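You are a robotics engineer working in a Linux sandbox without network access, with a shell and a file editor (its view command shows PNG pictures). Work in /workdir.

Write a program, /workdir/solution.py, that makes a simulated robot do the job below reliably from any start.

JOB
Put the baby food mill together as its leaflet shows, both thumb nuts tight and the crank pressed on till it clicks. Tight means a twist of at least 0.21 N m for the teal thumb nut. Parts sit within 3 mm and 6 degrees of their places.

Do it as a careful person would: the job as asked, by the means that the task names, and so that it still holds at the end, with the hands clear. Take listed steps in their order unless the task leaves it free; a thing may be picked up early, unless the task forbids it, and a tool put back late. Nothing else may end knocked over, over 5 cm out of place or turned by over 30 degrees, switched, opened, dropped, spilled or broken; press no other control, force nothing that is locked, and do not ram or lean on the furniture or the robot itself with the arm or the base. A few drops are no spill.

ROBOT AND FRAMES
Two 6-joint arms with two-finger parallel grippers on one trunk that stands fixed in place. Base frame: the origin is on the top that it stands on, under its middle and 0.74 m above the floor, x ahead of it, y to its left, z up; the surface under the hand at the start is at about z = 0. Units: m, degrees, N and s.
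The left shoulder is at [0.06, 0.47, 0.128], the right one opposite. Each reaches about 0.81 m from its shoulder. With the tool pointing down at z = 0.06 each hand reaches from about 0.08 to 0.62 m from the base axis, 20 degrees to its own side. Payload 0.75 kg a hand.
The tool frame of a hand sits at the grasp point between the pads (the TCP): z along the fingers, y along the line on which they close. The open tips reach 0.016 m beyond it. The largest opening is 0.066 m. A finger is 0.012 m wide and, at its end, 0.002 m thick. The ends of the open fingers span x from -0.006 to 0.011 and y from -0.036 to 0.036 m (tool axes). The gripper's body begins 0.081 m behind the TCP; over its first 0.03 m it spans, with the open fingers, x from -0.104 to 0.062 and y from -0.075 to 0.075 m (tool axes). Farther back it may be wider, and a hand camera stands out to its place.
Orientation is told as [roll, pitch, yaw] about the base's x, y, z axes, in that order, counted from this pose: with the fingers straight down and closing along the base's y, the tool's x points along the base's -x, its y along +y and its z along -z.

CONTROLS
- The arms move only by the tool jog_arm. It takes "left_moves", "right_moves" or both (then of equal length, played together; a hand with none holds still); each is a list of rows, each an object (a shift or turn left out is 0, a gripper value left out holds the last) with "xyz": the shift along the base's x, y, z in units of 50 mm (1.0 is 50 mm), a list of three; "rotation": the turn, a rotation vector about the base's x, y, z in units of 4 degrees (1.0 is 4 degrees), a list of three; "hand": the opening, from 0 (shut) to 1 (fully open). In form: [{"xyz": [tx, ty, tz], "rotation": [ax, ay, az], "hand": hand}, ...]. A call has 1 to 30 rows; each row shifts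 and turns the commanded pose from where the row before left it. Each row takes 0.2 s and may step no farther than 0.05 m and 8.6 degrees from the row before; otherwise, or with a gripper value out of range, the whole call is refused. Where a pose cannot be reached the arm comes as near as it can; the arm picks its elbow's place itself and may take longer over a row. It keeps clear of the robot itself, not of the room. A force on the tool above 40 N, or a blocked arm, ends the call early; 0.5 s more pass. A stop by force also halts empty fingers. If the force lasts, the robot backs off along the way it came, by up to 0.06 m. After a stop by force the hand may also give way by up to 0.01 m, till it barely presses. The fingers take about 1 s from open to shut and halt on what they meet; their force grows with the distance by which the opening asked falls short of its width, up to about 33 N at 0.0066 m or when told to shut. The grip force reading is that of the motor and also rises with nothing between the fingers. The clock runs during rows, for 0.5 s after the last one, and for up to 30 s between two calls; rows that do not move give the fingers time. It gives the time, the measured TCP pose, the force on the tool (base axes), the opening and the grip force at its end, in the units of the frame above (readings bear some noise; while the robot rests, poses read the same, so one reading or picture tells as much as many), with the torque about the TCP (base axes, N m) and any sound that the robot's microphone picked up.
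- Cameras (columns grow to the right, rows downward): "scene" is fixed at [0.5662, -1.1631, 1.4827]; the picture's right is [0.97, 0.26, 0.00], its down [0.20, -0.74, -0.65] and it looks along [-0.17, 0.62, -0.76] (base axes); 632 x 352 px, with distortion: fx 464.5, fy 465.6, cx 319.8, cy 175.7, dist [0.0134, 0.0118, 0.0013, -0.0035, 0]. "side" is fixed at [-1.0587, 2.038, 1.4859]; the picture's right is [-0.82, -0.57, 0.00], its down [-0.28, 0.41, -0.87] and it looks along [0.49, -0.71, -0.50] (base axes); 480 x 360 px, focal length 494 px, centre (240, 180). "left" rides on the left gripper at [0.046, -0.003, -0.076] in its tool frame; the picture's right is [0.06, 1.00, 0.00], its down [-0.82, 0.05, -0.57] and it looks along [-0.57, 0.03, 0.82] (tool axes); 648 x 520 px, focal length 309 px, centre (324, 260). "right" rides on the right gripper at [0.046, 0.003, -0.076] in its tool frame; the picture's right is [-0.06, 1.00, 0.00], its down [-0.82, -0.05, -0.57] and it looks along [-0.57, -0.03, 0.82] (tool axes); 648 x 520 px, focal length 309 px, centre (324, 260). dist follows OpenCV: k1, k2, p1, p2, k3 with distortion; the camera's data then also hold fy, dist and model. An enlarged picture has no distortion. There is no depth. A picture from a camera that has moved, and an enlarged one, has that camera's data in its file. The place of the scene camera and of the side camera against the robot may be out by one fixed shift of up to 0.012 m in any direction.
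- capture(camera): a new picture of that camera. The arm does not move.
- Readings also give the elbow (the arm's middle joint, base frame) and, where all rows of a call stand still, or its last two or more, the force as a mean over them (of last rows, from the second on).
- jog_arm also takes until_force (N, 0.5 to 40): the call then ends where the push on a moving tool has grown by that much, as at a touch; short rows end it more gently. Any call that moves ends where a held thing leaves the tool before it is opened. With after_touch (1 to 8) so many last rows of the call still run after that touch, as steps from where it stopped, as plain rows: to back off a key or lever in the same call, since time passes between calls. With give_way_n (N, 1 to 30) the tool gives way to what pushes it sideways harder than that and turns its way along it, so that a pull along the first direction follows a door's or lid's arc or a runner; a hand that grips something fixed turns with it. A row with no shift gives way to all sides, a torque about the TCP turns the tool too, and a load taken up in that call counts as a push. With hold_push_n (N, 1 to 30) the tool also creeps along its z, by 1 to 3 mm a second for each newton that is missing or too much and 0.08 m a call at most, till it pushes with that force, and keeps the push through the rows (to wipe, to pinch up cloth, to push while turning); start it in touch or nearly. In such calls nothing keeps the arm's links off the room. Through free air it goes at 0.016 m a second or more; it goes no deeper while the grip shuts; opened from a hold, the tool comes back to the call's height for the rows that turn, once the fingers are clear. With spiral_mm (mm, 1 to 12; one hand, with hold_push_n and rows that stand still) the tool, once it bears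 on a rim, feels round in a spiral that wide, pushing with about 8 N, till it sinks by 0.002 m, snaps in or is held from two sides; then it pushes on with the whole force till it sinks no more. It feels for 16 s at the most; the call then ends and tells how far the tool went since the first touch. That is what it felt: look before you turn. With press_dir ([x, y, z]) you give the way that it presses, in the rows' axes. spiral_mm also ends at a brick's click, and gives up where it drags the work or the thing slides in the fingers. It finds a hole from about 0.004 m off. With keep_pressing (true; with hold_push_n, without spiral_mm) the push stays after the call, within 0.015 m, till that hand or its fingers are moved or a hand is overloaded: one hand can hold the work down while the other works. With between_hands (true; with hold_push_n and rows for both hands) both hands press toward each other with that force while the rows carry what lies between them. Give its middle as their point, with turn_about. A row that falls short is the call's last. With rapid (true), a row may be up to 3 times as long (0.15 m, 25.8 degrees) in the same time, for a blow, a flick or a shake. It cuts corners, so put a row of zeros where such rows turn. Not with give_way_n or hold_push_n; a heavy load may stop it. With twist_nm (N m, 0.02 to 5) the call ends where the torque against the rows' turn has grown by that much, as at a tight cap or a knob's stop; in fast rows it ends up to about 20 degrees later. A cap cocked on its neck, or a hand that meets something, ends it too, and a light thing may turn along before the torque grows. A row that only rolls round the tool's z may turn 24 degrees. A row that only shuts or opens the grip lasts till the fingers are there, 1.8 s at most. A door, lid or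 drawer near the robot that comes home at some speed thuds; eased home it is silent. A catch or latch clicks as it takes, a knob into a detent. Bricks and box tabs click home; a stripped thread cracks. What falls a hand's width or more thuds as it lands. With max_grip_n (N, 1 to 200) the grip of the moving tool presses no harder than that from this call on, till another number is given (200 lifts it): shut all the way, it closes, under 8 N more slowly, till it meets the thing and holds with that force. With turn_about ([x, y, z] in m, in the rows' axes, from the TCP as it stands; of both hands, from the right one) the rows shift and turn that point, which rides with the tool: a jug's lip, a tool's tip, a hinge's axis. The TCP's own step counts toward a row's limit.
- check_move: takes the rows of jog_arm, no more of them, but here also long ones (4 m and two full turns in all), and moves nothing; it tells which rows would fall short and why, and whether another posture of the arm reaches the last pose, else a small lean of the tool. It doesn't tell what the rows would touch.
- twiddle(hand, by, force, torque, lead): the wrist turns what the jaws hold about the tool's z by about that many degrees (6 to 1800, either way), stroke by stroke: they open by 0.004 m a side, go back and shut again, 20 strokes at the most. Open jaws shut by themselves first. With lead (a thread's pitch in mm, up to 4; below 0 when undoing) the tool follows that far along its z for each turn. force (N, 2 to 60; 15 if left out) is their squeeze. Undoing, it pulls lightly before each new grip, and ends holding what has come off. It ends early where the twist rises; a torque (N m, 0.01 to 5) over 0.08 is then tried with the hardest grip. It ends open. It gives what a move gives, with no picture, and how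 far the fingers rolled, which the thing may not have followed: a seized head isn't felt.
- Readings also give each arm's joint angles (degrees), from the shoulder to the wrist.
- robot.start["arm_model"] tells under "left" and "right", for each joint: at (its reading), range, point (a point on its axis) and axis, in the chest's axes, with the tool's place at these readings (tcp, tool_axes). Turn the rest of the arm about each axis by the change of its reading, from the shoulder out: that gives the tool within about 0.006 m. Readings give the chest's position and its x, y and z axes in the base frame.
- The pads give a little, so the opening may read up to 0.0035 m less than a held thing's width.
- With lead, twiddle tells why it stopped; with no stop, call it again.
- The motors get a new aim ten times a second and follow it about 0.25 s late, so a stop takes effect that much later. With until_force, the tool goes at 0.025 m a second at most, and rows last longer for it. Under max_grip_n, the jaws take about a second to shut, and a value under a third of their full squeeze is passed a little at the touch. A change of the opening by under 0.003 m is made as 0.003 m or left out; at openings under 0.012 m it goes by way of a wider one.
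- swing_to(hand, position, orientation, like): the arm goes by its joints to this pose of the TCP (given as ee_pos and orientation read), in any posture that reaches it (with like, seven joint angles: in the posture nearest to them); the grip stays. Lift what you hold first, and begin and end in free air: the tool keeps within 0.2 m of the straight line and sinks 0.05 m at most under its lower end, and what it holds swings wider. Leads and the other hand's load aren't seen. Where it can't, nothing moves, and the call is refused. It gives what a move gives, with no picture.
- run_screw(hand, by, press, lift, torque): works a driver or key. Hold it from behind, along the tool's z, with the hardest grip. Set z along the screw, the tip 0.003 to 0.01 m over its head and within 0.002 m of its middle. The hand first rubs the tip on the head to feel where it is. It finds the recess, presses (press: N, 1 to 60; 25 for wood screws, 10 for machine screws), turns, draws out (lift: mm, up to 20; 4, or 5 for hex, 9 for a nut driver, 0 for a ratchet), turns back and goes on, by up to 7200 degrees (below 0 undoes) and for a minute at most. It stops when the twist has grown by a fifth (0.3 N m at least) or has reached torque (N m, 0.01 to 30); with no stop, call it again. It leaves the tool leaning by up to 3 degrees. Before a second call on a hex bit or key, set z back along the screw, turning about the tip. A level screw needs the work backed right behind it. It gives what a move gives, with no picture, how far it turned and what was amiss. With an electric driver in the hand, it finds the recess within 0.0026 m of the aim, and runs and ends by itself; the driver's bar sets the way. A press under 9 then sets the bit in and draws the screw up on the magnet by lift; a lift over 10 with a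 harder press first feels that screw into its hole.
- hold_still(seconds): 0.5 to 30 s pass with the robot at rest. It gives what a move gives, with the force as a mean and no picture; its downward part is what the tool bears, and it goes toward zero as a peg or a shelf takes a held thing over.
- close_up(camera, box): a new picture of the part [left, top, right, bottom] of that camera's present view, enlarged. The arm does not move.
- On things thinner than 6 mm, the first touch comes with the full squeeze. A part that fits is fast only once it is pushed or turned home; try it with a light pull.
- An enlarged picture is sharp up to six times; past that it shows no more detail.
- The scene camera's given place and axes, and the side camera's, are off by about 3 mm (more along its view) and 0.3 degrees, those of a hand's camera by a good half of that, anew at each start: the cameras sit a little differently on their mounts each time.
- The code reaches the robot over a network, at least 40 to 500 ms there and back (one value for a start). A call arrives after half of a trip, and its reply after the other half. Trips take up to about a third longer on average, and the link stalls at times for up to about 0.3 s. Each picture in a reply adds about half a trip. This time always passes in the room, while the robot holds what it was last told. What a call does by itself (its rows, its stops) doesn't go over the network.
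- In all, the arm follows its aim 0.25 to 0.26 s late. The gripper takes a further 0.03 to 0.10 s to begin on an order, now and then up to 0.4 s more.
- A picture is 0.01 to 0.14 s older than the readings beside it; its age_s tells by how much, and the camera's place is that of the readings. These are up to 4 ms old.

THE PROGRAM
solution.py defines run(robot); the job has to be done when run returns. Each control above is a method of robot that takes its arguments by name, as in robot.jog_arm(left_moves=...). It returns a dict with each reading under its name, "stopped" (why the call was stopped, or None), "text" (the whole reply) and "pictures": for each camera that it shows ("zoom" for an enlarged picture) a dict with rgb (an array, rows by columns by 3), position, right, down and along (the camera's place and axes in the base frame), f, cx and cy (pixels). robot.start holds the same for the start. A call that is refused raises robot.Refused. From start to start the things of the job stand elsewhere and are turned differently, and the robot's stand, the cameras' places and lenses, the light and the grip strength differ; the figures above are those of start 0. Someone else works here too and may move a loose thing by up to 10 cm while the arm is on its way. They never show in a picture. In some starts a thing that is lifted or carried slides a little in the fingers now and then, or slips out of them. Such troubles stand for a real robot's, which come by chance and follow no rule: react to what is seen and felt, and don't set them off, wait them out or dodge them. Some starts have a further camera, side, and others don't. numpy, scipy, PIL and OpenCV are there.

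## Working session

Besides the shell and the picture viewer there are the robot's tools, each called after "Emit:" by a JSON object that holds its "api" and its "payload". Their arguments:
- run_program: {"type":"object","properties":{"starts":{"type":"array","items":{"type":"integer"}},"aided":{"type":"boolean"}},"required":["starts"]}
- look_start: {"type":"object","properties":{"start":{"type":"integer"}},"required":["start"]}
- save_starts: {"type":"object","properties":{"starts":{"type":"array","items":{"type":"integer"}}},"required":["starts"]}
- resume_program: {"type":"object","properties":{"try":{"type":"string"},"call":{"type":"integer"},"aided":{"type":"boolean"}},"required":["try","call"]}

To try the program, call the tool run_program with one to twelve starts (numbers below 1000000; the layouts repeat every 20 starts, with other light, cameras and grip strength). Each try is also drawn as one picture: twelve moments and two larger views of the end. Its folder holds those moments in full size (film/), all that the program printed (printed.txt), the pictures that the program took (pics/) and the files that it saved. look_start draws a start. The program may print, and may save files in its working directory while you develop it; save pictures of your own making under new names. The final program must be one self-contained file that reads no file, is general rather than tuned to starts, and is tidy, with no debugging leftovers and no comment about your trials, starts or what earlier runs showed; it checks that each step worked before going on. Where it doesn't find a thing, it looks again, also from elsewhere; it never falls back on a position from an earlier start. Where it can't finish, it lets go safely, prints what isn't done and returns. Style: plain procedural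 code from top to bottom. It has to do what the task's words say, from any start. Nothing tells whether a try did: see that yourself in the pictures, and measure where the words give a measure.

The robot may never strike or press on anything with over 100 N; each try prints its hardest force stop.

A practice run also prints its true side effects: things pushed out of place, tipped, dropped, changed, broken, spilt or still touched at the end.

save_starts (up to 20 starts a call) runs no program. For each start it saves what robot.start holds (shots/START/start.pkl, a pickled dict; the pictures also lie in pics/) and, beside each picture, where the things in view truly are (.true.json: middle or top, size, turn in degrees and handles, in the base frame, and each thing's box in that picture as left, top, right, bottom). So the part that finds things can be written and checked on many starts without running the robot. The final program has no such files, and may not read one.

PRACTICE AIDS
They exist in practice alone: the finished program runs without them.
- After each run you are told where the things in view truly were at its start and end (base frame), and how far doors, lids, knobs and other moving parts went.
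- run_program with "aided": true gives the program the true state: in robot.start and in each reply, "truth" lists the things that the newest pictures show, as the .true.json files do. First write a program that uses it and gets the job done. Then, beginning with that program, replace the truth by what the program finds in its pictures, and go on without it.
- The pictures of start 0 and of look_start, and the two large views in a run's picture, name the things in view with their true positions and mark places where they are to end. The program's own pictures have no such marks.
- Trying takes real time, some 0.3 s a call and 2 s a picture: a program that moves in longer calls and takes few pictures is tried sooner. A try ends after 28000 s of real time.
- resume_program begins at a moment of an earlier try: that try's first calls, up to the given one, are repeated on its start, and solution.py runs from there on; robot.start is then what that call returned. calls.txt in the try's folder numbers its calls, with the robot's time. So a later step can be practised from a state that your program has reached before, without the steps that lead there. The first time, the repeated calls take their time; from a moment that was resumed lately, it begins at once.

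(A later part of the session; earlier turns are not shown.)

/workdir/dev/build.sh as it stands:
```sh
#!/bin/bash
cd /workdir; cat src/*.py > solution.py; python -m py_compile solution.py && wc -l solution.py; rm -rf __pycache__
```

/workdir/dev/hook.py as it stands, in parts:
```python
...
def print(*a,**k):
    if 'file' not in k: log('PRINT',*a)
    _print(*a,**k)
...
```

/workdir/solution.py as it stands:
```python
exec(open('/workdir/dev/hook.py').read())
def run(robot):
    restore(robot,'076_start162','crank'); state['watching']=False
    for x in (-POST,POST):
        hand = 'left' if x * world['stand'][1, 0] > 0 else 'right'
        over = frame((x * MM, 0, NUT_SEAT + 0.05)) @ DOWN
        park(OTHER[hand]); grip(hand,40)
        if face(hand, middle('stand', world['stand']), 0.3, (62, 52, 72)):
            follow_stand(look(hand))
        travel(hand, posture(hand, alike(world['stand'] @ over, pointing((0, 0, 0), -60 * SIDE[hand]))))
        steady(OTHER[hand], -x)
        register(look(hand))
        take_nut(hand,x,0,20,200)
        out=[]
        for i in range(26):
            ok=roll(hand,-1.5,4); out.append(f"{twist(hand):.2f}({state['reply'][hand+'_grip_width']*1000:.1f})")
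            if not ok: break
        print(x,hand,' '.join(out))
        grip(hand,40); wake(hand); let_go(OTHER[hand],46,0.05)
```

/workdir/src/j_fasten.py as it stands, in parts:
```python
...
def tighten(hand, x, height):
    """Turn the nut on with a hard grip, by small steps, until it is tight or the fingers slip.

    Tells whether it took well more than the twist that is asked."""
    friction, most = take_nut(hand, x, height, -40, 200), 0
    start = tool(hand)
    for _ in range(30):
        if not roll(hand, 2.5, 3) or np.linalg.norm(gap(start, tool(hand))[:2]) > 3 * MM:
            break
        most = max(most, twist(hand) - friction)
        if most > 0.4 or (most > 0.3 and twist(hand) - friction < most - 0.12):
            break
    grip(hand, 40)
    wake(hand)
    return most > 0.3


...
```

```bash
cd /workdir; sed -i 's/(most > 0.3 and twist(hand) - friction < most - 0.12)/(most > 0.34 and twist(hand) - friction < most - 0.12)/' src/j_fasten.py; dev/build.sh; cp solution.py dev/final_v3.py; grep -n "def tighten" -A17 solution.py; python -m pyflakes solution.py 2>/dev/null | head; grep -n -E "open\(|pickle|exec\(|truth" solution.py
```

```text
1945 solution.py
1755:def tighten(hand, x, height):
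1756-    """Turn the nut on with a hard grip, by small steps, until it is tight or the fingers slip.
1757-
1758-    Tells whether it took well more than the twist that is asked."""
1759-    friction, most = take_nut(hand, x, height, -40, 200), 0
1760-    start = tool(hand)
1761-    for _ in range(30):
1762-        if not roll(hand, 2.5, 3) or np.linalg.norm(gap(start, tool(hand))[:2]) > 3 * MM:
1763-            break
1764-        most = max(most, twist(hand) - friction)
1765-        if most > 0.4 or (most > 0.34 and twist(hand) - friction < most - 0.12):
1766-            break
1767-    grip(hand, 40)
1768-    wake(hand)
1769-    return most > 0.3
1770-
1771-
1772-def screw_down(hand, x):
```

Emit:
{"api": "run_program", "payload": {"starts": [164,165,166,167,168,169,170,171,172,174]}}

```text
start 164: the program ran to its end; ended at 1070 s after 699 calls; force stops 0; side effects: none; picture: runs/078_start164/film.png
truly, at the start (base frame, m): food mill stand middle [0.295, 0.07, 0.077], turned -90.0 degrees; green catch cup middle [0.277, 0.479, 0.024], turned -114.0 degrees; orange mill hopper middle [0.385, 0.325, 0.033], turned -90.0 degrees; sieve disc middle [0.405, -0.13, 0.013], turned -90.0 degrees; yellow mill paddle middle [0.462, -0.349, 0.038], turned -69.0 degrees; green spacer sleeve middle [0.372, -0.243, 0.016], turned -74.0 degrees; cream mill bridge middle [0.26, -0.185, 0.01], turned -90.0 degrees; teal thumb nut middle [0.33, -0.185, 0.012], turned -90.0 degrees; teal thumb nut middle [0.301, -0.33, 0.008], turned 118.0 degrees; red mill crank middle [0.23, 0.371, 0.014], turned -72.0 degrees; paddle tray middle [0.335, -0.185, 0.01], turned -90.0 degrees; food mill leaflet middle [0.608, 0.194, 0.133], turned -91.0 degrees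; hopper tray middle [0.335, 0.325, 0.01], turned -90.0 degrees
truly, at the end (base frame, m): food mill stand middle [0.296, 0.07, 0.077], turned -91.0 degrees; green catch cup middle [0.296, 0.069, 0.042], turned 121.0 degrees; orange mill hopper middle [0.297, 0.07, 0.1], turned -91.0 degrees; sieve disc middle [0.297, 0.07, 0.087], turned -78.0 degrees; yellow mill paddle middle [0.296, 0.07, 0.121], turned -91.0 degrees; green spacer sleeve middle [0.297, 0.07, 0.115], turned -46.0 degrees; cream mill bridge middle [0.296, 0.071, 0.135], turned -91.0 degrees; teal thumb nut middle [0.295, -0.002, 0.149], turned -83.0 degrees; teal thumb nut middle [0.297, 0.142, 0.149], turned -90.0 degrees; red mill crank middle [0.308, 0.059, 0.167], turned -45.0 degrees; hopper tray middle [0.335, 0.325, 0.01], turned -90.0 degrees; paddle tray middle [0.335, -0.185, 0.01], turned -90.0 degrees; food mill leaflet middle [0.608, 0.194, 0.133], turned -91.0 degrees
Trying again: the cup is not where it was.
Trying again: the left hand was stopped on its way.
The cup does not sit in its place.
Trying again: the left hand was stopped on its way.
The nut does not sit in its place.
Trying again: the right hand was stopped on its way.
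The mill is put together.

start 165: the program ran to its end; ended at 1056 s after 667 calls; force stops 0; side effects: none; picture: runs/078_start165/film.png
truly, at the start (base frame, m): food mill stand middle [0.295, 0.02, 0.077], turned -90.0 degrees; green catch cup middle [0.27, 0.22, 0.028], turned -90.0 degrees; orange mill hopper middle [0.385, 0.275, 0.033], turned -90.0 degrees; sieve disc middle [0.405, -0.195, 0.013], turned -90.0 degrees; yellow mill paddle middle [0.454, -0.33, 0.042], turned 79.0 degrees; green spacer sleeve middle [0.307, -0.212, 0.016], turned -160.0 degrees; cream mill bridge middle [0.26, -0.251, 0.01], turned -90.0 degrees; teal thumb nut middle [0.33, -0.25, 0.012], turned -90.0 degrees; teal thumb nut middle [0.326, -0.334, 0.012], turned -75.0 degrees; red mill crank middle [0.291, 0.325, 0.014], turned 137.0 degrees; paddle tray middle [0.335, -0.251, 0.01], turned -90.0 degrees; hopper tray middle [0.335, 0.275, 0.01], turned -90.0 degrees; food mill leaflet middle [0.587, 0.136, 0.133], turned -92.0 degrees
truly, at the end (base frame, m): food mill stand middle [0.296, 0.02, 0.077], turned -91.0 degrees; green catch cup middle [0.296, 0.02, 0.042], turned -111.0 degrees; orange mill hopper middle [0.296, 0.02, 0.1], turned -91.0 degrees; sieve disc middle [0.297, 0.02, 0.087], turned -41.0 degrees; yellow mill paddle middle [0.297, 0.02, 0.121], turned 89.0 degrees; green spacer sleeve middle [0.297, 0.02, 0.115], turned -179.0 degrees; cream mill bridge middle [0.297, 0.02, 0.135], turned -91.0 degrees; teal thumb nut middle [0.295, -0.052, 0.149], turned -78.0 degrees; teal thumb nut middle [0.297, 0.092, 0.149], turned -122.0 degrees; red mill crank middle [0.297, 0.004, 0.167], turned -91.0 degrees; hopper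 tray middle [0.335, 0.275, 0.01], turned -90.0 degrees; paddle tray middle [0.335, -0.251, 0.01], turned -90.0 degrees; food mill leaflet middle [0.587, 0.136, 0.133], turned -92.0 degrees
Trying again: the left hand was stopped on its way.
Trying again: the left hand was stopped on its way.
The hopper does not sit in its place.
Trying again: the hopper is not where it was.
Trying again: the crank does not sit in the fingers as it should.
Trying again: the left hand was stopped on its way.
The crank does not sit in its place.
The mill is put together.

start 166: the program ran to its end; ended at 869 s after 552 calls; force stops 0; side effects: none; picture: runs/078_start166/film.png
truly, at the start (base frame, m): food mill stand middle [0.295, 0.07, 0.077], turned -90.0 degrees; green catch cup middle [0.27, 0.27, 0.028], turned -90.0 degrees; orange mill hopper middle [0.385, 0.325, 0.033], turned -90.0 degrees; sieve disc middle [0.421, -0.125, 0.013], turned 30.0 degrees; yellow mill paddle middle [0.428, -0.293, 0.042], turned -126.0 degrees; green spacer sleeve middle [0.33, -0.125, 0.016], turned -90.0 degrees; cream mill bridge middle [0.26, -0.185, 0.01], turned -90.0 degrees; teal thumb nut middle [0.33, -0.185, 0.012], turned -90.0 degrees; teal thumb nut middle [0.33, -0.245, 0.012], turned -90.0 degrees; red mill crank middle [0.216, 0.479, 0.01], turned 4.0 degrees; paddle tray middle [0.335, -0.185, 0.01], turned -90.0 degrees; food mill leaflet middle [0.588, 0.181, 0.133], turned -91.0 degrees; hopper tray middle [0.335, 0.325, 0.01], turned -90.0 degrees
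truly, at the end (base frame, m): food mill stand middle [0.294, 0.071, 0.077], turned -90.0 degrees; green catch cup middle [0.294, 0.071, 0.042], turned -90.0 degrees; orange mill hopper middle [0.294, 0.071, 0.101], turned -90.0 degrees; sieve disc middle [0.294, 0.072, 0.087], turned 33.0 degrees; yellow mill paddle middle [0.294, 0.071, 0.121], turned -90.0 degrees; green spacer sleeve middle [0.294, 0.072, 0.115], turned -87.0 degrees; cream mill bridge middle [0.294, 0.072, 0.135], turned -90.0 degrees; teal thumb nut middle [0.294, -0.001, 0.149], turned -123.0 degrees; teal thumb nut middle [0.294, 0.143, 0.149], turned -49.0 degrees; red mill crank middle [0.307, 0.063, 0.167], turned -34.0 degrees; hopper tray middle [0.335, 0.325, 0.01], turned -90.0 degrees; paddle tray middle [0.335, -0.185, 0.01], turned -90.0 degrees; food mill leaflet middle [0.588, 0.181, 0.133], turned -91.0 degrees
Trying again: the fingers do not get round the crank.
The mill is put together.

start 167: the program ran to its end; ended at 869 s after 585 calls; force stops 0; side effects: none; picture: runs/078_start167/film.png
truly, at the start (base frame, m): food mill stand middle [0.245, 0.02, 0.077], turned -90.0 degrees; green catch cup middle [0.22, 0.22, 0.028], turned -90.0 degrees; orange mill hopper middle [0.335, 0.275, 0.033], turned -90.0 degrees; sieve disc middle [0.355, -0.18, 0.013], turned -90.0 degrees; yellow mill paddle middle [0.382, -0.314, 0.042], turned -119.0 degrees; green spacer sleeve middle [0.317, -0.289, 0.016], turned 135.0 degrees; cream mill bridge middle [0.21, -0.235, 0.01], turned -90.0 degrees; teal thumb nut middle [0.28, -0.235, 0.012], turned -90.0 degrees; teal thumb nut middle [0.262, -0.315, 0.012], turned -44.0 degrees; red mill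 crank middle [0.181, 0.348, 0.014], turned -87.0 degrees; food mill leaflet middle [0.543, 0.17, 0.133], turned -87.0 degrees; paddle tray middle [0.285, -0.235, 0.01], turned -90.0 degrees; hopper tray middle [0.285, 0.275, 0.01], turned -90.0 degrees; cake tray middle [0.245, -0.325, -0.164], turned -90.0 degrees
truly, at the end (base frame, m): food mill stand middle [0.246, 0.02, 0.077], turned -92.0 degrees; green catch cup middle [0.246, 0.019, 0.042], turned -91.0 degrees; orange mill hopper middle [0.246, 0.02, 0.101], turned -92.0 degrees; sieve disc middle [0.246, 0.021, 0.087], turned -87.0 degrees; yellow mill paddle middle [0.246, 0.021, 0.121], turned -92.0 degrees; green spacer sleeve middle [0.246, 0.021, 0.115], turned 164.0 degrees; cream mill bridge middle [0.246, 0.02, 0.135], turned -91.0 degrees; teal thumb nut middle [0.244, -0.052, 0.149], turned -94.0 degrees; teal thumb nut middle [0.248, 0.092, 0.149], turned -63.0 degrees; red mill crank middle [0.26, 0.013, 0.167], turned -27.0 degrees; hopper tray middle [0.285, 0.275, 0.01], turned -90.0 degrees; paddle tray middle [0.285, -0.235, 0.01], turned -90.0 degrees; food mill leaflet middle [0.543, 0.17, 0.133], turned -87.0 degrees; cake tray middle [0.245, -0.325, -0.164], turned -90.0 degrees
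truly, parts that move: pizza box right lid wing turns from 90 (shut) to 0 (open) degrees: 0 at the start, 0 to 0 on the way, 0 at the end; pizza box right side turns from 90 (shut) to 0 (open) degrees: 0 at the start, 0 to 0 on the way, 0 at the end
The mill is put together.

start 168: the program ran to its end; ended at 1068 s after 589 calls; force stops 0; side effects: none; picture: runs/078_start168/film.png
truly, at the start (base frame, m): food mill stand middle [0.295, 0.07, 0.077], turned -90.0 degrees; green catch cup middle [0.27, 0.27, 0.028], turned -90.0 degrees; orange mill hopper middle [0.385, 0.325, 0.033], turned -90.0 degrees; sieve disc middle [0.388, -0.128, 0.013], turned -171.0 degrees; yellow mill paddle middle [0.435, -0.216, 0.042], turned 125.0 degrees; green spacer sleeve middle [0.391, -0.328, 0.012], turned -159.0 degrees; cream mill bridge middle [0.26, -0.185, 0.01], turned -90.0 degrees; teal thumb nut middle [0.237, -0.331, 0.008], turned -180.0 degrees; teal thumb nut middle [0.128, -0.195, 0.008], turned 37.0 degrees; red mill crank middle [0.221, 0.449, 0.015], turned -42.0 degrees; paddle tray middle [0.335, -0.185, 0.01], turned -90.0 degrees; hopper tray middle [0.335, 0.325, 0.01], turned -90.0 degrees; food mill leaflet middle [0.59, 0.243, 0.133], turned -94.0 degrees
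truly, at the end (base frame, m): food mill stand middle [0.295, 0.071, 0.077], turned -90.0 degrees; green catch cup middle [0.296, 0.07, 0.042], turned -89.0 degrees; orange mill hopper middle [0.296, 0.072, 0.1], turned -90.0 degrees; sieve disc middle [0.295, 0.072, 0.087], turned -172.0 degrees; yellow mill paddle middle [0.295, 0.072, 0.121], turned 90.0 degrees; green spacer sleeve middle [0.296, 0.072, 0.115], turned -127.0 degrees; cream mill bridge middle [0.295, 0.071, 0.135], turned -90.0 degrees; teal thumb nut middle [0.296, -0.001, 0.149], turned 153.0 degrees; teal thumb nut middle [0.295, 0.143, 0.149], turned 52.0 degrees; red mill crank middle [0.311, 0.068, 0.167], turned -14.0 degrees; hopper tray middle [0.334, 0.326, 0.01], turned -90.0 degrees; paddle tray middle [0.335, -0.185, 0.01], turned -90.0 degrees; food mill leaflet middle [0.59, 0.243, 0.133], turned -94.0 degrees
The mill is put together.

start 169: the program ran to its end; ended at 977 s after 613 calls; force stops 0; side effects: none; picture: runs/078_start169/film.png
truly, at the start (base frame, m): food mill stand middle [0.295, 0.07, 0.077], turned -90.0 degrees; green catch cup middle [0.27, 0.27, 0.028], turned -90.0 degrees; orange mill hopper middle [0.385, 0.325, 0.033], turned -90.0 degrees; sieve disc middle [0.405, -0.13, 0.013], turned -90.0 degrees; yellow mill paddle middle [0.407, -0.321, 0.009], turned 80.0 degrees; green spacer sleeve middle [0.433, -0.274, 0.016], turned -55.0 degrees; cream mill bridge middle [0.26, -0.185, 0.01], turned -90.0 degrees; teal thumb nut middle [0.33, -0.185, 0.012], turned -90.0 degrees; teal thumb nut middle [0.301, -0.339, 0.008], turned -59.0 degrees; red mill crank middle [0.279, 0.444, 0.016], turned -107.0 degrees;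 food mill leaflet middle [0.577, 0.18, 0.133], turned -90.0 degrees; paddle tray middle [0.335, -0.185, 0.01], turned -90.0 degrees; hopper tray middle [0.335, 0.325, 0.01], turned -90.0 degrees
truly, at the end (base frame, m): food mill stand middle [0.295, 0.07, 0.077], turned -91.0 degrees; green catch cup middle [0.295, 0.07, 0.042], turned -91.0 degrees; orange mill hopper middle [0.295, 0.07, 0.101], turned -91.0 degrees; sieve disc middle [0.295, 0.07, 0.087], turned -96.0 degrees; yellow mill paddle middle [0.295, 0.07, 0.121], turned 135.0 degrees; green spacer sleeve middle [0.296, 0.07, 0.115], turned 93.0 degrees; cream mill bridge middle [0.295, 0.07, 0.135], turned -91.0 degrees; teal thumb nut middle [0.294, -0.002, 0.149], turned -158.0 degrees; teal thumb nut middle [0.296, 0.142, 0.149], turned -4.0 degrees; red mill crank middle [0.309, 0.077, 0.167], turned 27.0 degrees; hopper tray middle [0.335, 0.325, 0.01], turned -90.0 degrees; paddle tray middle [0.335, -0.185, 0.01], turned -90.0 degrees; food mill leaflet middle [0.577, 0.18, 0.133], turned -90.0 degrees
The mill is put together.

start 170: the program ran to its end; ended at 1187 s after 627 calls; force stops 0; side effects: none; picture: runs/078_start170/film.png
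truly, at the start (base frame, m): food mill stand middle [0.245, 0.02, 0.077], turned -90.0 degrees; green catch cup middle [0.22, 0.22, 0.028], turned -90.0 degrees; orange mill hopper middle [0.335, 0.275, 0.033], turned -90.0 degrees; sieve disc middle [0.355, -0.18, 0.013], turned -90.0 degrees; yellow mill paddle middle [0.426, -0.344, 0.007], turned -31.0 degrees; green spacer sleeve middle [0.36, -0.25, 0.016], turned 38.0 degrees; cream mill bridge middle [0.21, -0.235, 0.01], turned -90.0 degrees; teal thumb nut middle [0.28, -0.383, 0.008], turned -171.0 degrees; teal thumb nut middle [0.28, -0.295, 0.012], turned -90.0 degrees; red mill crank middle [0.229, 0.435, 0.01], turned -163.0 degrees; food mill leaflet middle [0.533, 0.149, 0.133], turned -90.0 degrees; paddle tray middle [0.285, -0.235, 0.01], turned -90.0 degrees; hopper tray middle [0.285, 0.275, 0.01], turned -90.0 degrees
truly, at the end (base frame, m): food mill stand middle [0.244, 0.02, 0.077], turned -90.0 degrees; green catch cup middle [0.245, 0.018, 0.042], turned -90.0 degrees; orange mill hopper middle [0.244, 0.02, 0.101], turned -90.0 degrees; sieve disc middle [0.243, 0.02, 0.087], turned -41.0 degrees; yellow mill paddle middle [0.243, 0.02, 0.121], turned 89.0 degrees; green spacer sleeve middle [0.243, 0.02, 0.115], turned 64.0 degrees; cream mill bridge middle [0.244, 0.02, 0.135], turned -90.0 degrees; teal thumb nut middle [0.244, 0.092, 0.149], turned -111.0 degrees; red mill crank middle [0.255, 0.009, 0.167], turned -43.0 degrees; hopper tray middle [0.285, 0.275, 0.01], turned -90.0 degrees; paddle tray middle [0.285, -0.234, 0.01], turned -90.0 degrees; food mill leaflet middle [0.533, 0.149, 0.133], turned -90.0 degrees
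The mill is put together.

start 171: the program ran to its end; ended at 890 s after 609 calls; force stops 0; side effects: none; picture: runs/078_start171/film.png
truly, at the start (base frame, m): food mill stand middle [0.295, 0.02, 0.077], turned -90.0 degrees; green catch cup middle [0.27, 0.22, 0.028], turned -90.0 degrees; orange mill hopper middle [0.385, 0.275, 0.033], turned -90.0 degrees; sieve disc middle [0.405, -0.18, 0.013], turned -90.0 degrees; yellow mill paddle middle [0.343, -0.385, 0.038], turned 16.0 degrees; green spacer sleeve middle [0.445, -0.262, 0.016], turned -113.0 degrees; cream mill bridge middle [0.26, -0.235, 0.01], turned -90.0 degrees; teal thumb nut middle [0.33, -0.235, 0.012], turned -90.0 degrees; teal thumb nut middle [0.097, -0.241, 0.008], turned -92.0 degrees; red mill crank middle [0.272, 0.434, 0.01], turned 20.0 degrees; paddle tray middle [0.335, -0.235, 0.01], turned -90.0 degrees; hopper tray middle [0.335, 0.275, 0.01], turned -90.0 degrees; food mill leaflet middle [0.592, 0.145, 0.133], turned -87.0 degrees
truly, at the end (base frame, m): food mill stand middle [0.295, 0.019, 0.077], turned -91.0 degrees; green catch cup middle [0.295, 0.019, 0.042], turned -171.0 degrees; orange mill hopper middle [0.295, 0.018, 0.1], turned -91.0 degrees; sieve disc middle [0.295, 0.017, 0.087], turned -58.0 degrees; yellow mill paddle middle [0.295, 0.018, 0.121], turned 89.0 degrees; green spacer sleeve middle [0.296, 0.018, 0.116], turned -68.0 degrees; cream mill bridge middle [0.295, 0.019, 0.135], turned -91.0 degrees; teal thumb nut middle [0.294, -0.053, 0.149], turned 15.0 degrees; teal thumb nut middle [0.296, 0.091, 0.149], turned -155.0 degrees; red mill crank middle [0.309, 0.01, 0.167], turned -33.0 degrees; hopper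 tray middle [0.335, 0.275, 0.01], turned -90.0 degrees; paddle tray middle [0.335, -0.235, 0.01], turned -90.0 degrees; food mill leaflet middle [0.592, 0.145, 0.133], turned -87.0 degrees
Trying again: the bridge is not where it was.
Trying again: the left hand was stopped on its way.
The nut does not sit in its place.
The mill is put together.

start 172: the program ran to its end; ended at 854 s after 581 calls; force stops 0; side effects: none; picture: runs/078_start172/film.png
truly, at the start (base frame, m): food mill stand middle [0.295, 0.07, 0.077], turned -90.0 degrees; green catch cup middle [0.294, 0.474, 0.024], turned -10.0 degrees; orange mill hopper middle [0.385, 0.325, 0.033], turned -90.0 degrees; sieve disc middle [0.405, -0.13, 0.013], turned -90.0 degrees; yellow mill paddle middle [0.471, -0.249, 0.036], turned 7.0 degrees; green spacer sleeve middle [0.432, -0.338, 0.012], turned 152.0 degrees; cream mill bridge middle [0.26, -0.185, 0.01], turned -90.0 degrees; teal thumb nut middle [0.155, -0.175, 0.008], turned -122.0 degrees; teal thumb nut middle [0.295, -0.337, 0.008], turned -112.0 degrees; red mill crank middle [0.25, 0.385, 0.014], turned 49.0 degrees; paddle tray middle [0.335, -0.185, 0.01], turned -90.0 degrees; food mill leaflet middle [0.594, 0.187, 0.133], turned -92.0 degrees; hopper tray middle [0.335, 0.325, 0.01], turned -90.0 degrees; pizza box lid middle [0.295, -0.025, -0.168], turned to 0.0 degrees (shut 90.0, open 0.0); pizza box middle [0.295, 0.202, -0.168], turned 180.0 degrees
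truly, at the end (base frame, m): food mill stand middle [0.289, 0.071, 0.077], turned -90.0 degrees; green catch cup middle [0.29, 0.071, 0.042], turned -39.0 degrees; orange mill hopper middle [0.29, 0.071, 0.101], turned -90.0 degrees; sieve disc middle [0.291, 0.07, 0.087], turned -93.0 degrees; yellow mill paddle middle [0.29, 0.071, 0.121], turned -15.0 degrees; green spacer sleeve middle [0.291, 0.071, 0.115], turned -165.0 degrees; cream mill bridge middle [0.289, 0.071, 0.135], turned 90.0 degrees; teal thumb nut middle [0.289, -0.001, 0.149], turned -151.0 degrees; teal thumb nut middle [0.289, 0.143, 0.149], turned -87.0 degrees; red mill crank middle [0.304, 0.063, 0.167], turned -29.0 degrees; hopper tray middle [0.335, 0.325, 0.01], turned -90.0 degrees; paddle tray middle [0.334, -0.185, 0.01], turned -90.0 degrees; food mill leaflet middle [0.594, 0.187, 0.133], turned -92.0 degrees
truly, parts that move: pizza box lid turns from 90 (shut) to 0 (open) degrees: 0 at the start, 0 to 0 on the way, 0 at the end
The mill is put together.

start 174: the program ran to its end; ended at 979 s after 577 calls; force stops 0; side effects: none; picture: runs/078_start174/film.png
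truly, at the start (base frame, m): food mill stand middle [0.295, 0.07, 0.077], turned -90.0 degrees; green catch cup middle [0.27, 0.27, 0.028], turned -90.0 degrees; orange mill hopper middle [0.385, 0.325, 0.033], turned -90.0 degrees; sieve disc middle [0.405, -0.13, 0.013], turned -90.0 degrees; yellow mill paddle middle [0.357, -0.31, 0.038], turned 166.0 degrees; green spacer sleeve middle [0.418, -0.204, 0.016], turned 70.0 degrees; cream mill bridge middle [0.26, -0.185, 0.01], turned -90.0 degrees; teal thumb nut middle [0.093, -0.186, 0.008], turned -118.0 degrees; teal thumb nut middle [0.33, -0.245, 0.012], turned -90.0 degrees; red mill crank middle [0.283, 0.353, 0.014], turned 59.0 degrees; paddle tray middle [0.335, -0.185, 0.01], turned -90.0 degrees; food mill leaflet middle [0.598, 0.193, 0.133], turned -91.0 degrees; hopper tray middle [0.335, 0.325, 0.01], turned -90.0 degrees
truly, at the end (base frame, m): food mill stand middle [0.295, 0.068, 0.077], turned -91.0 degrees; green catch cup middle [0.295, 0.068, 0.042], turned -84.0 degrees; orange mill hopper middle [0.295, 0.067, 0.1], turned -91.0 degrees; sieve disc middle [0.296, 0.066, 0.087], turned -93.0 degrees; yellow mill paddle middle [0.296, 0.067, 0.121], turned 90.0 degrees; green spacer sleeve middle [0.296, 0.066, 0.115], turned 100.0 degrees; cream mill bridge middle [0.295, 0.067, 0.135], turned 89.0 degrees; teal thumb nut middle [0.296, 0.14, 0.149], turned -102.0 degrees; teal thumb nut middle [0.293, -0.004, 0.149], turned -159.0 degrees; red mill crank middle [0.309, 0.074, 0.167], turned 29.0 degrees; hopper tray middle [0.335, 0.325, 0.01], turned -90.0 degrees; paddle tray middle [0.335, -0.185, 0.01], turned -90.0 degrees; food mill leaflet middle [0.598, 0.193, 0.133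], turned -91.0 degrees
The mill is put together.
```

```bash
cd /workdir; cmp solution.py dev/final_v3.py && cmp solution.py runs/078_start170/solution.py && echo same; ls runs/078_start170/film; ls runs/078_start170/pics | tail -12; head -5 runs/078_start164/calls.txt; for s in 164 165 171 166; do echo == $s; grep -n -i -E "stop|left the|thud|heard" runs/078_start$s/calls.txt | cut -c1-200 | head -12; done
```

```text
same
00_0s.png
01_43s.png
02_82s.png
03_138s.png
04_195s.png
05_272s.png
06_390s.png
07_540s.png
08_706s.png
09_877s.png
10_1032s.png
11_1187s.png
664_zoom.json
664_zoom.png
668_left.json
668_left.png
669_zoom.json
669_zoom.png
672_left.json
672_left.png
673_zoom.json
673_zoom.png
677_left.json
677_left.png
1 1.2 s swing_to
2 2.0 s swing_to
3 4.5 s jog_arm
4 8.9 s jog_arm
5 12.5 s jog_arm
== 164
== 165
== 171
== 166
```

View /workdir/runs/078_start170/film.png

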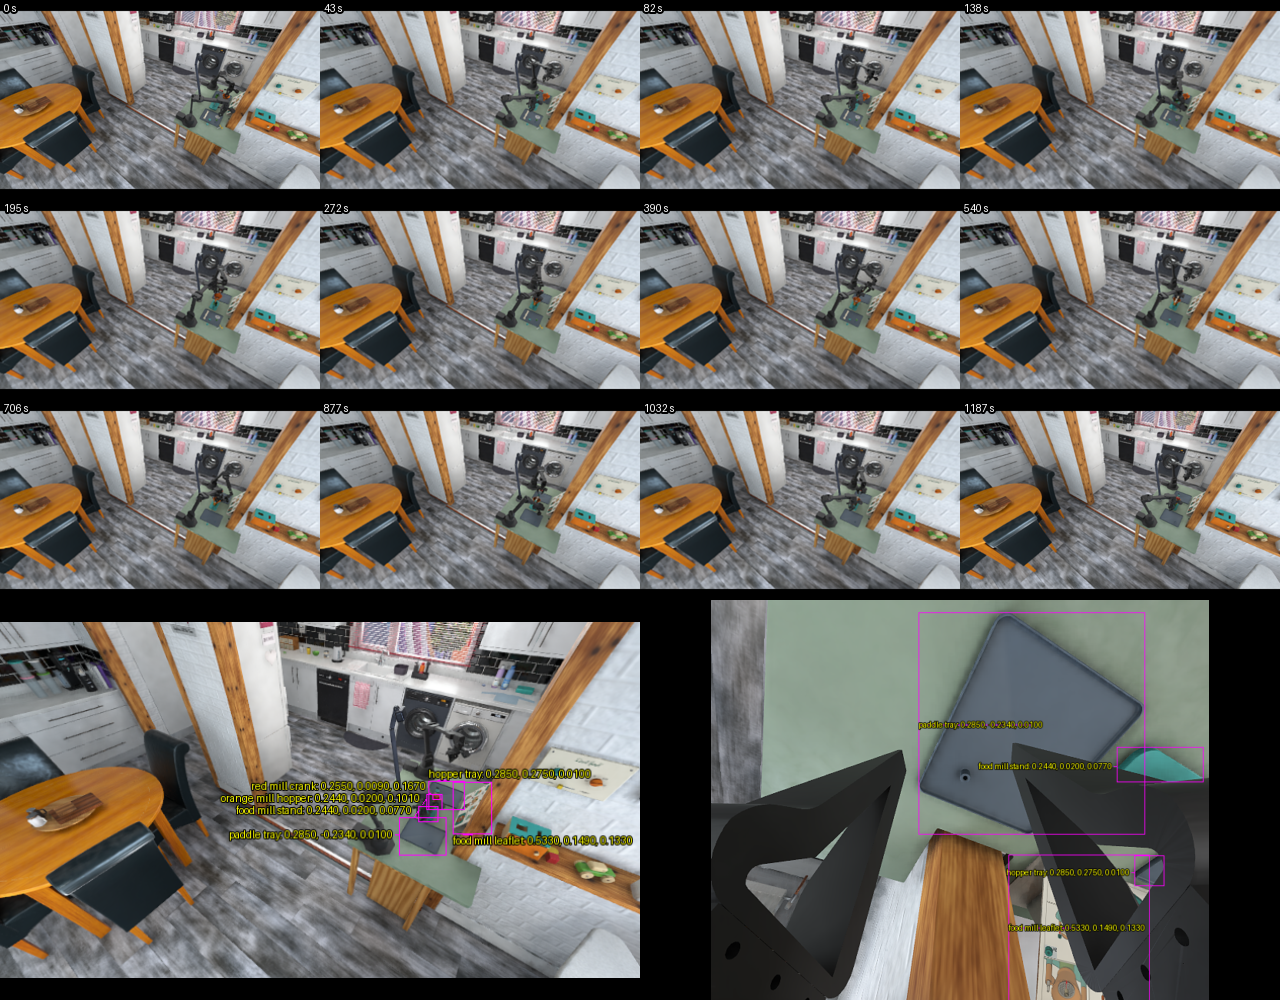

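```bash
cd /workdir; python - <<'E'
from PIL import Image
import glob
fs=sorted(glob.glob('runs/078_start170/pics/*.png'),key=lambda f:int(f.split('/')[-1].split('_')[0]))
fs=[f for f in fs if 'zoom' not in f][-2:]+[f for f in fs if 'zoom' in f][-2:]
print(fs)
W=Image.new('RGB',(1296,1040))
for i,f in enumerate(fs):
    im=Image.open(f).convert('RGB'); im.thumbnail((648,520)); W.paste(im,(648*(i%2),520*(i//2)))
W.save('/tmp/m.png')
E
```

```text
['runs/078_start170/pics/672_left.png', 'runs/078_start170/pics/677_left.png', 'runs/078_start170/pics/669_zoom.png', 'runs/078_start170/pics/673_zoom.png']
```

View /tmp/m.png

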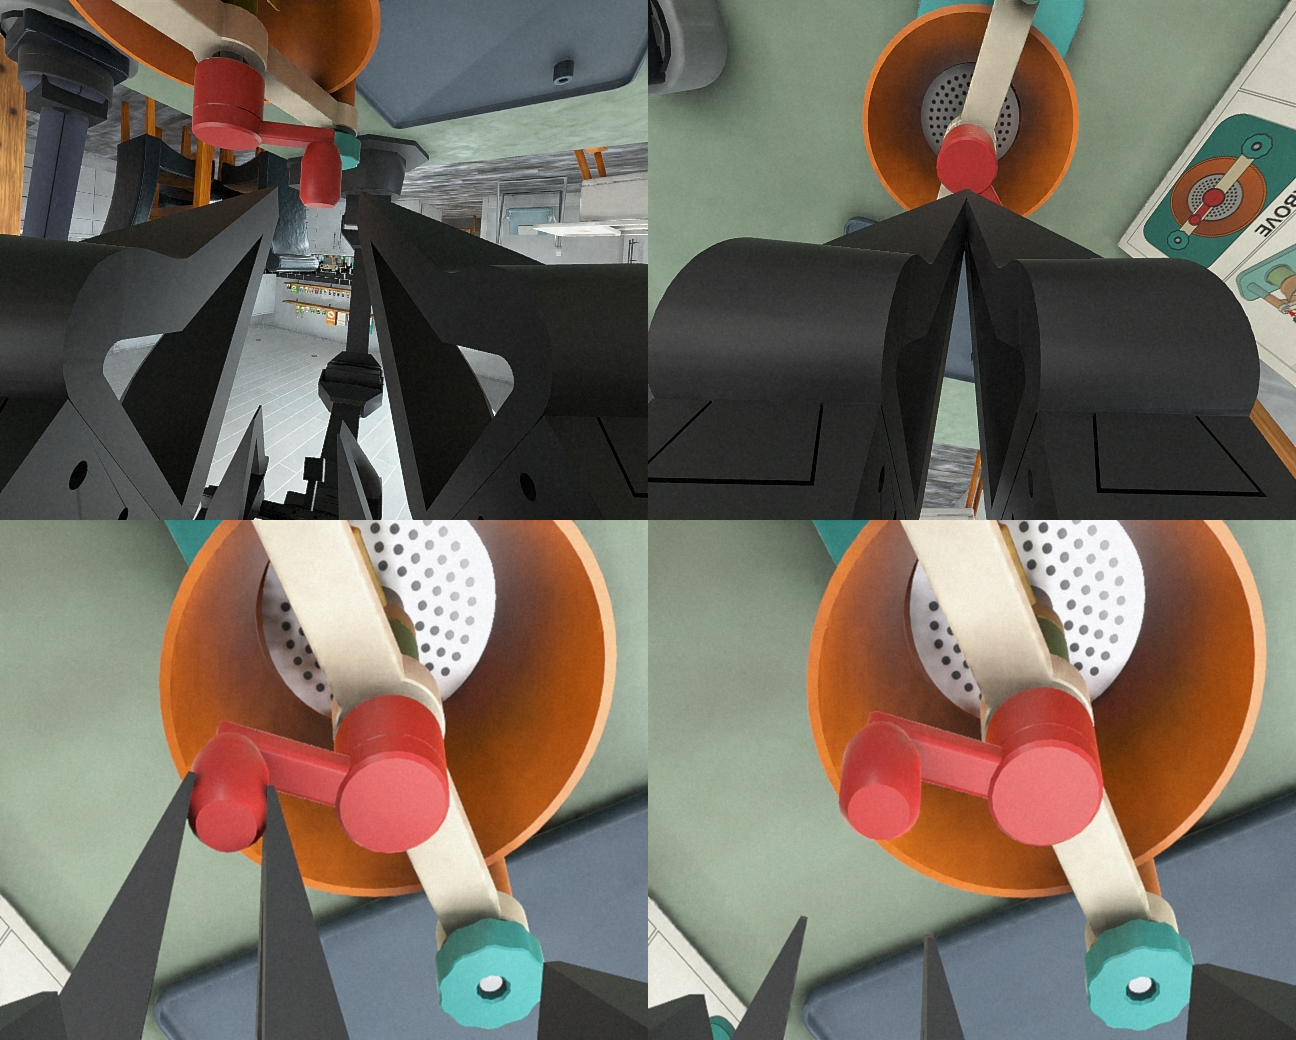

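```bash
cd /workdir; python - <<'E'
for s in (164,165,171):
    L=[l.split() for l in open(f'runs/078_start{s}/calls.txt')]
    print('==',s,len(L))
    for i,l in enumerate(L):
        if l[3]=='swing_to' and i>5:
            print(l[0],' '.join(f"{x[3][0] if x[3]!='close_up' else 'z'}{float(x[1])-float(p[1]):.1f}" for p,x in zip(L[i-8:i+2],L[i-7:i+3])))
E
ls runs/078_start164/pics | grep png | head -5; sed -n 1,60p src/i_fit.py | head -5; grep -n "state\['goal'\]" src/*.py
```

```text
== 164 699
68 j1.5 j1.6 c0.1 j8.8 j1.8 j1.4 j1.5 s1.0 j2.6 c0.0
414 c0.0 j3.6 j1.1 j1.2 j1.8 j1.8 j1.0 s0.9 j0.8 j1.3
435 j1.4 j1.3 j1.4 j1.4 j1.3 j1.4 j0.9 s0.9 j1.2 j2.0
476 j1.2 j1.7 c0.1 j2.5 j1.9 j1.3 j1.6 s0.9 j3.3 c0.0
504 j1.1 j1.6 c0.0 j4.1 j1.7 j1.4 j1.6 s0.8 j3.6 c0.1
633 c0.1 j3.6 j1.2 j1.2 j1.5 j1.9 j1.0 s0.8 j0.8 j1.4
645 j1.4 j1.3 j1.4 j1.3 j1.4 j1.4 j0.9 s0.9 j1.0 j2.1
698 j6.1 c0.1 j1.9 j0.7 j0.8 j2.9 j3.0 s0.9 j3.6
== 165 667
63 j1.6 j1.7 c0.1 j6.4 j1.8 j1.4 j1.7 s0.9 j2.9 c0.1
82 j1.2 j1.7 c0.1 j2.0 j1.9 j1.4 j1.6 s1.0 j4.0 c0.1
394 c0.1 j3.7 j1.2 j1.2 j1.9 j2.1 j1.0 s0.9 j0.9 j1.5
413 j1.4 j1.4 j1.4 j1.4 j1.5 j1.4 j1.0 s1.0 j1.2 j2.0
536 j3.8 j1.2 j0.8 j1.2 j2.3 j2.2 j1.1 s0.9 j1.0 j1.4
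547 j0.8 j1.2 j1.2 j1.6 j1.4 j1.4 j1.0 s0.9 j1.3 j2.0
564 z0.2 j1.6 j1.2 j1.6 c0.1 j6.8 c0.1 s1.6 j7.1 c0.1
595 j1.2 j1.6 c0.1 j2.9 j1.8 j1.4 j1.7 s0.9 j4.1 c0.1
666 j5.2 j1.3 j4.3 c0.1 j2.1 j3.0 j3.0 s1.0 j4.1
== 171 609
369 c0.0 j3.6 j1.2 j1.1 j1.6 j1.6 j1.0 s0.9 j1.0 j1.3
383 j1.4 j1.4 j1.3 j1.4 j1.4 j1.4 j1.0 s0.9 j1.1 j2.0
422 j1.2 j1.6 c0.0 j4.0 j1.8 j1.4 j1.5 s0.9 j3.0 c0.1
545 c0.0 j3.7 j1.1 j1.2 j1.8 j2.5 j1.3 s0.9 j1.2 j1.4
563 j1.4 j1.4 j1.4 j1.3 j1.4 j1.4 j0.9 s0.9 j1.2 j2.0
608 j1.2 j4.8 c0.1 j1.9 j0.8 j3.0 j2.9 s1.0 j5.0
000_left.png
000_right.png
000_scene.png
000_side.png
007_right.png


# ---------------------------------------------------------------- putting a part in its place

# For each kind: the height of its seat, the part that it goes into or onto, and the heights over its seat at which it is
src/i_fit.py:130:    state['goal'] = seat_of(kind, x)
src/i_fit.py:134:    state['goal'] = world['stand'] @ spin
src/i_fit.py:136:        aim = line_up(hand, kind, frame(offset) @ state['goal'], (entry + 4.5) * MM)
src/i_fit.py:137:        goal = state['goal'] = frame(-offset) @ aim
src/k_job.py:56:        state['goal'], views = None if askew is None else state['goal'], []
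src/k_job.py:60:            views = both_views(hand, kind, state['goal'])
src/k_job.py:63:            at_mill = state['goal'] is not None and not any(map(holds, HANDS))
src/k_job.py:68:        askew, seated = persist(look_at_mill, kind, state['goal'], views)
```

```bash
cd /workdir; cat > solution.py <<'E'
def run(robot):
    s = robot.start
    print(s['stopped'], s['left_grip_width'], s['right_grip_width'], s['left_ee_pos'], s['right_ee_pos'])
E
```

```text
(no output)
```

Emit:
{"api": "resume_program", "payload": {"try": "078_start165", "call": 59}}

```text
start 165: the program ran to its end; ended at 109 s after 0 calls; force stops 0; side effects: none; picture: runs/079_start165/film.png
truly, at the start (base frame, m): food mill stand middle [0.295, 0.02, 0.077], turned -90.0 degrees; green catch cup middle [0.27, 0.22, 0.028], turned -90.0 degrees; orange mill hopper middle [0.385, 0.275, 0.033], turned -90.0 degrees; sieve disc middle [0.405, -0.195, 0.013], turned -90.0 degrees; yellow mill paddle middle [0.454, -0.33, 0.042], turned 79.0 degrees; green spacer sleeve middle [0.307, -0.212, 0.016], turned -160.0 degrees; cream mill bridge middle [0.26, -0.251, 0.01], turned -90.0 degrees; teal thumb nut middle [0.33, -0.25, 0.012], turned -90.0 degrees; teal thumb nut middle [0.326, -0.334, 0.012], turned -75.0 degrees; red mill crank middle [0.291, 0.325, 0.014], turned 137.0 degrees; paddle tray middle [0.335, -0.251, 0.01], turned -90.0 degrees; hopper tray middle [0.335, 0.275, 0.01], turned -90.0 degrees; food mill leaflet middle [0.587, 0.136, 0.133], turned -92.0 degrees
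truly, at the end (base frame, m): food mill stand middle [0.295, 0.02, 0.077], turned -90.0 degrees; green catch cup middle [0.295, 0.02, 0.042], turned -111.0 degrees; orange mill hopper middle [0.385, 0.275, 0.033], turned -90.0 degrees; sieve disc middle [0.405, -0.195, 0.013], turned -90.0 degrees; yellow mill paddle middle [0.454, -0.33, 0.042], turned 79.0 degrees; green spacer sleeve middle [0.307, -0.212, 0.016], turned -160.0 degrees; cream mill bridge middle [0.26, -0.251, 0.01], turned -90.0 degrees; teal thumb nut middle [0.33, -0.25, 0.012], turned -90.0 degrees; teal thumb nut middle [0.326, -0.334, 0.012], turned -75.0 degrees; red mill crank middle [0.291, 0.325, 0.014], turned 137.0 degrees; hopper tray middle [0.335, 0.275, 0.01], turned -90.0 degrees; paddle tray middle [0.335, -0.251, 0.01], turned -90.0 degrees; food mill leaflet middle [0.587, 0.136, 0.133], turned -92.0 degrees
stopped in row 26 (left hand): the held thing left the tool; the commanded pose is now the measured one 0.043 0.0661 [0.2979, 0.0216, 0.0901] [0.2373, -0.3687, 0.259]
```

Emit:
{"api": "resume_program", "payload": {"try": "078_start164", "call": 500}}

```text
start 164: the program ran to its end; ended at 720 s after 0 calls; force stops 0; side effects: none; picture: runs/080_start164/film.png
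truly, at the start (base frame, m): food mill stand middle [0.295, 0.07, 0.077], turned -90.0 degrees; green catch cup middle [0.277, 0.479, 0.024], turned -114.0 degrees; orange mill hopper middle [0.385, 0.325, 0.033], turned -90.0 degrees; sieve disc middle [0.405, -0.13, 0.013], turned -90.0 degrees; yellow mill paddle middle [0.462, -0.349, 0.038], turned -69.0 degrees; green spacer sleeve middle [0.372, -0.243, 0.016], turned -74.0 degrees; cream mill bridge middle [0.26, -0.185, 0.01], turned -90.0 degrees; teal thumb nut middle [0.33, -0.185, 0.012], turned -90.0 degrees; teal thumb nut middle [0.301, -0.33, 0.008], turned 118.0 degrees; red mill crank middle [0.23, 0.371, 0.014], turned -72.0 degrees; paddle tray middle [0.335, -0.185, 0.01], turned -90.0 degrees; food mill leaflet middle [0.608, 0.194, 0.133], turned -91.0 degrees; hopper tray middle [0.335, 0.325, 0.01], turned -90.0 degrees
truly, at the end (base frame, m): food mill stand middle [0.295, 0.069, 0.077], turned -90.0 degrees; green catch cup middle [0.296, 0.068, 0.042], turned 122.0 degrees; orange mill hopper middle [0.296, 0.069, 0.101], turned -90.0 degrees; sieve disc middle [0.297, 0.069, 0.088], turned -77.0 degrees; cream mill bridge middle [0.296, 0.069, 0.135], turned -90.0 degrees; teal thumb nut middle [0.295, -0.003, 0.149], turned -82.0 degrees; teal thumb nut middle [0.223, 0.088, 0.009], turned -49.0 degrees; red mill crank middle [0.23, 0.371, 0.014], turned -72.0 degrees; paddle tray middle [0.335, -0.185, 0.01], turned -90.0 degrees; hopper tray middle [0.335, 0.325, 0.01], turned -90.0 degrees; birch play board middle [0.295, 0.07, -0.365], turned 90.0 degrees; food mill leaflet middle [0.608, 0.194, 0.133], turned -91.0 degrees
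stopped in row 16 (right hand): the held thing left the tool; the commanded pose is now the measured one 0.0464 0.0 [0.2321, 0.3653, 0.2615] [0.1514, -0.0162, 0.0457]
```

```bash
cd /workdir; cp dev/final_v3.py solution.py; cmp solution.py runs/078_start164/solution.py && echo restored; wc -l solution.py
```

```text
restored
1945 solution.py
```

```bash
cd /workdir; cmp solution.py runs/078_start174/solution.py && echo "identical to the file of the last ten tries"; python -c "import ast;ast.parse(open('solution.py').read());print('parses')"; grep -n -i -E "open\(|pickle|exec\(|truth|trial|debug" solution.py; cat runs/078_start*/printed.txt | sort | uniq -c
```

```text
identical to the file of the last ten tries
parses
      1 The crank does not sit in its place.
      1 The cup does not sit in its place.
      1 The hopper does not sit in its place.
     10 The mill is put together.
      2 The nut does not sit in its place.
      1 Trying again: the bridge is not where it was.
      1 Trying again: the crank does not sit in the fingers as it should.
      1 Trying again: the cup is not where it was.
      1 Trying again: the fingers do not get round the crank.
      1 Trying again: the hopper is not where it was.
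      6 Trying again: the left hand was stopped on its way.
      1 Trying again: the right hand was stopped on its way.
```

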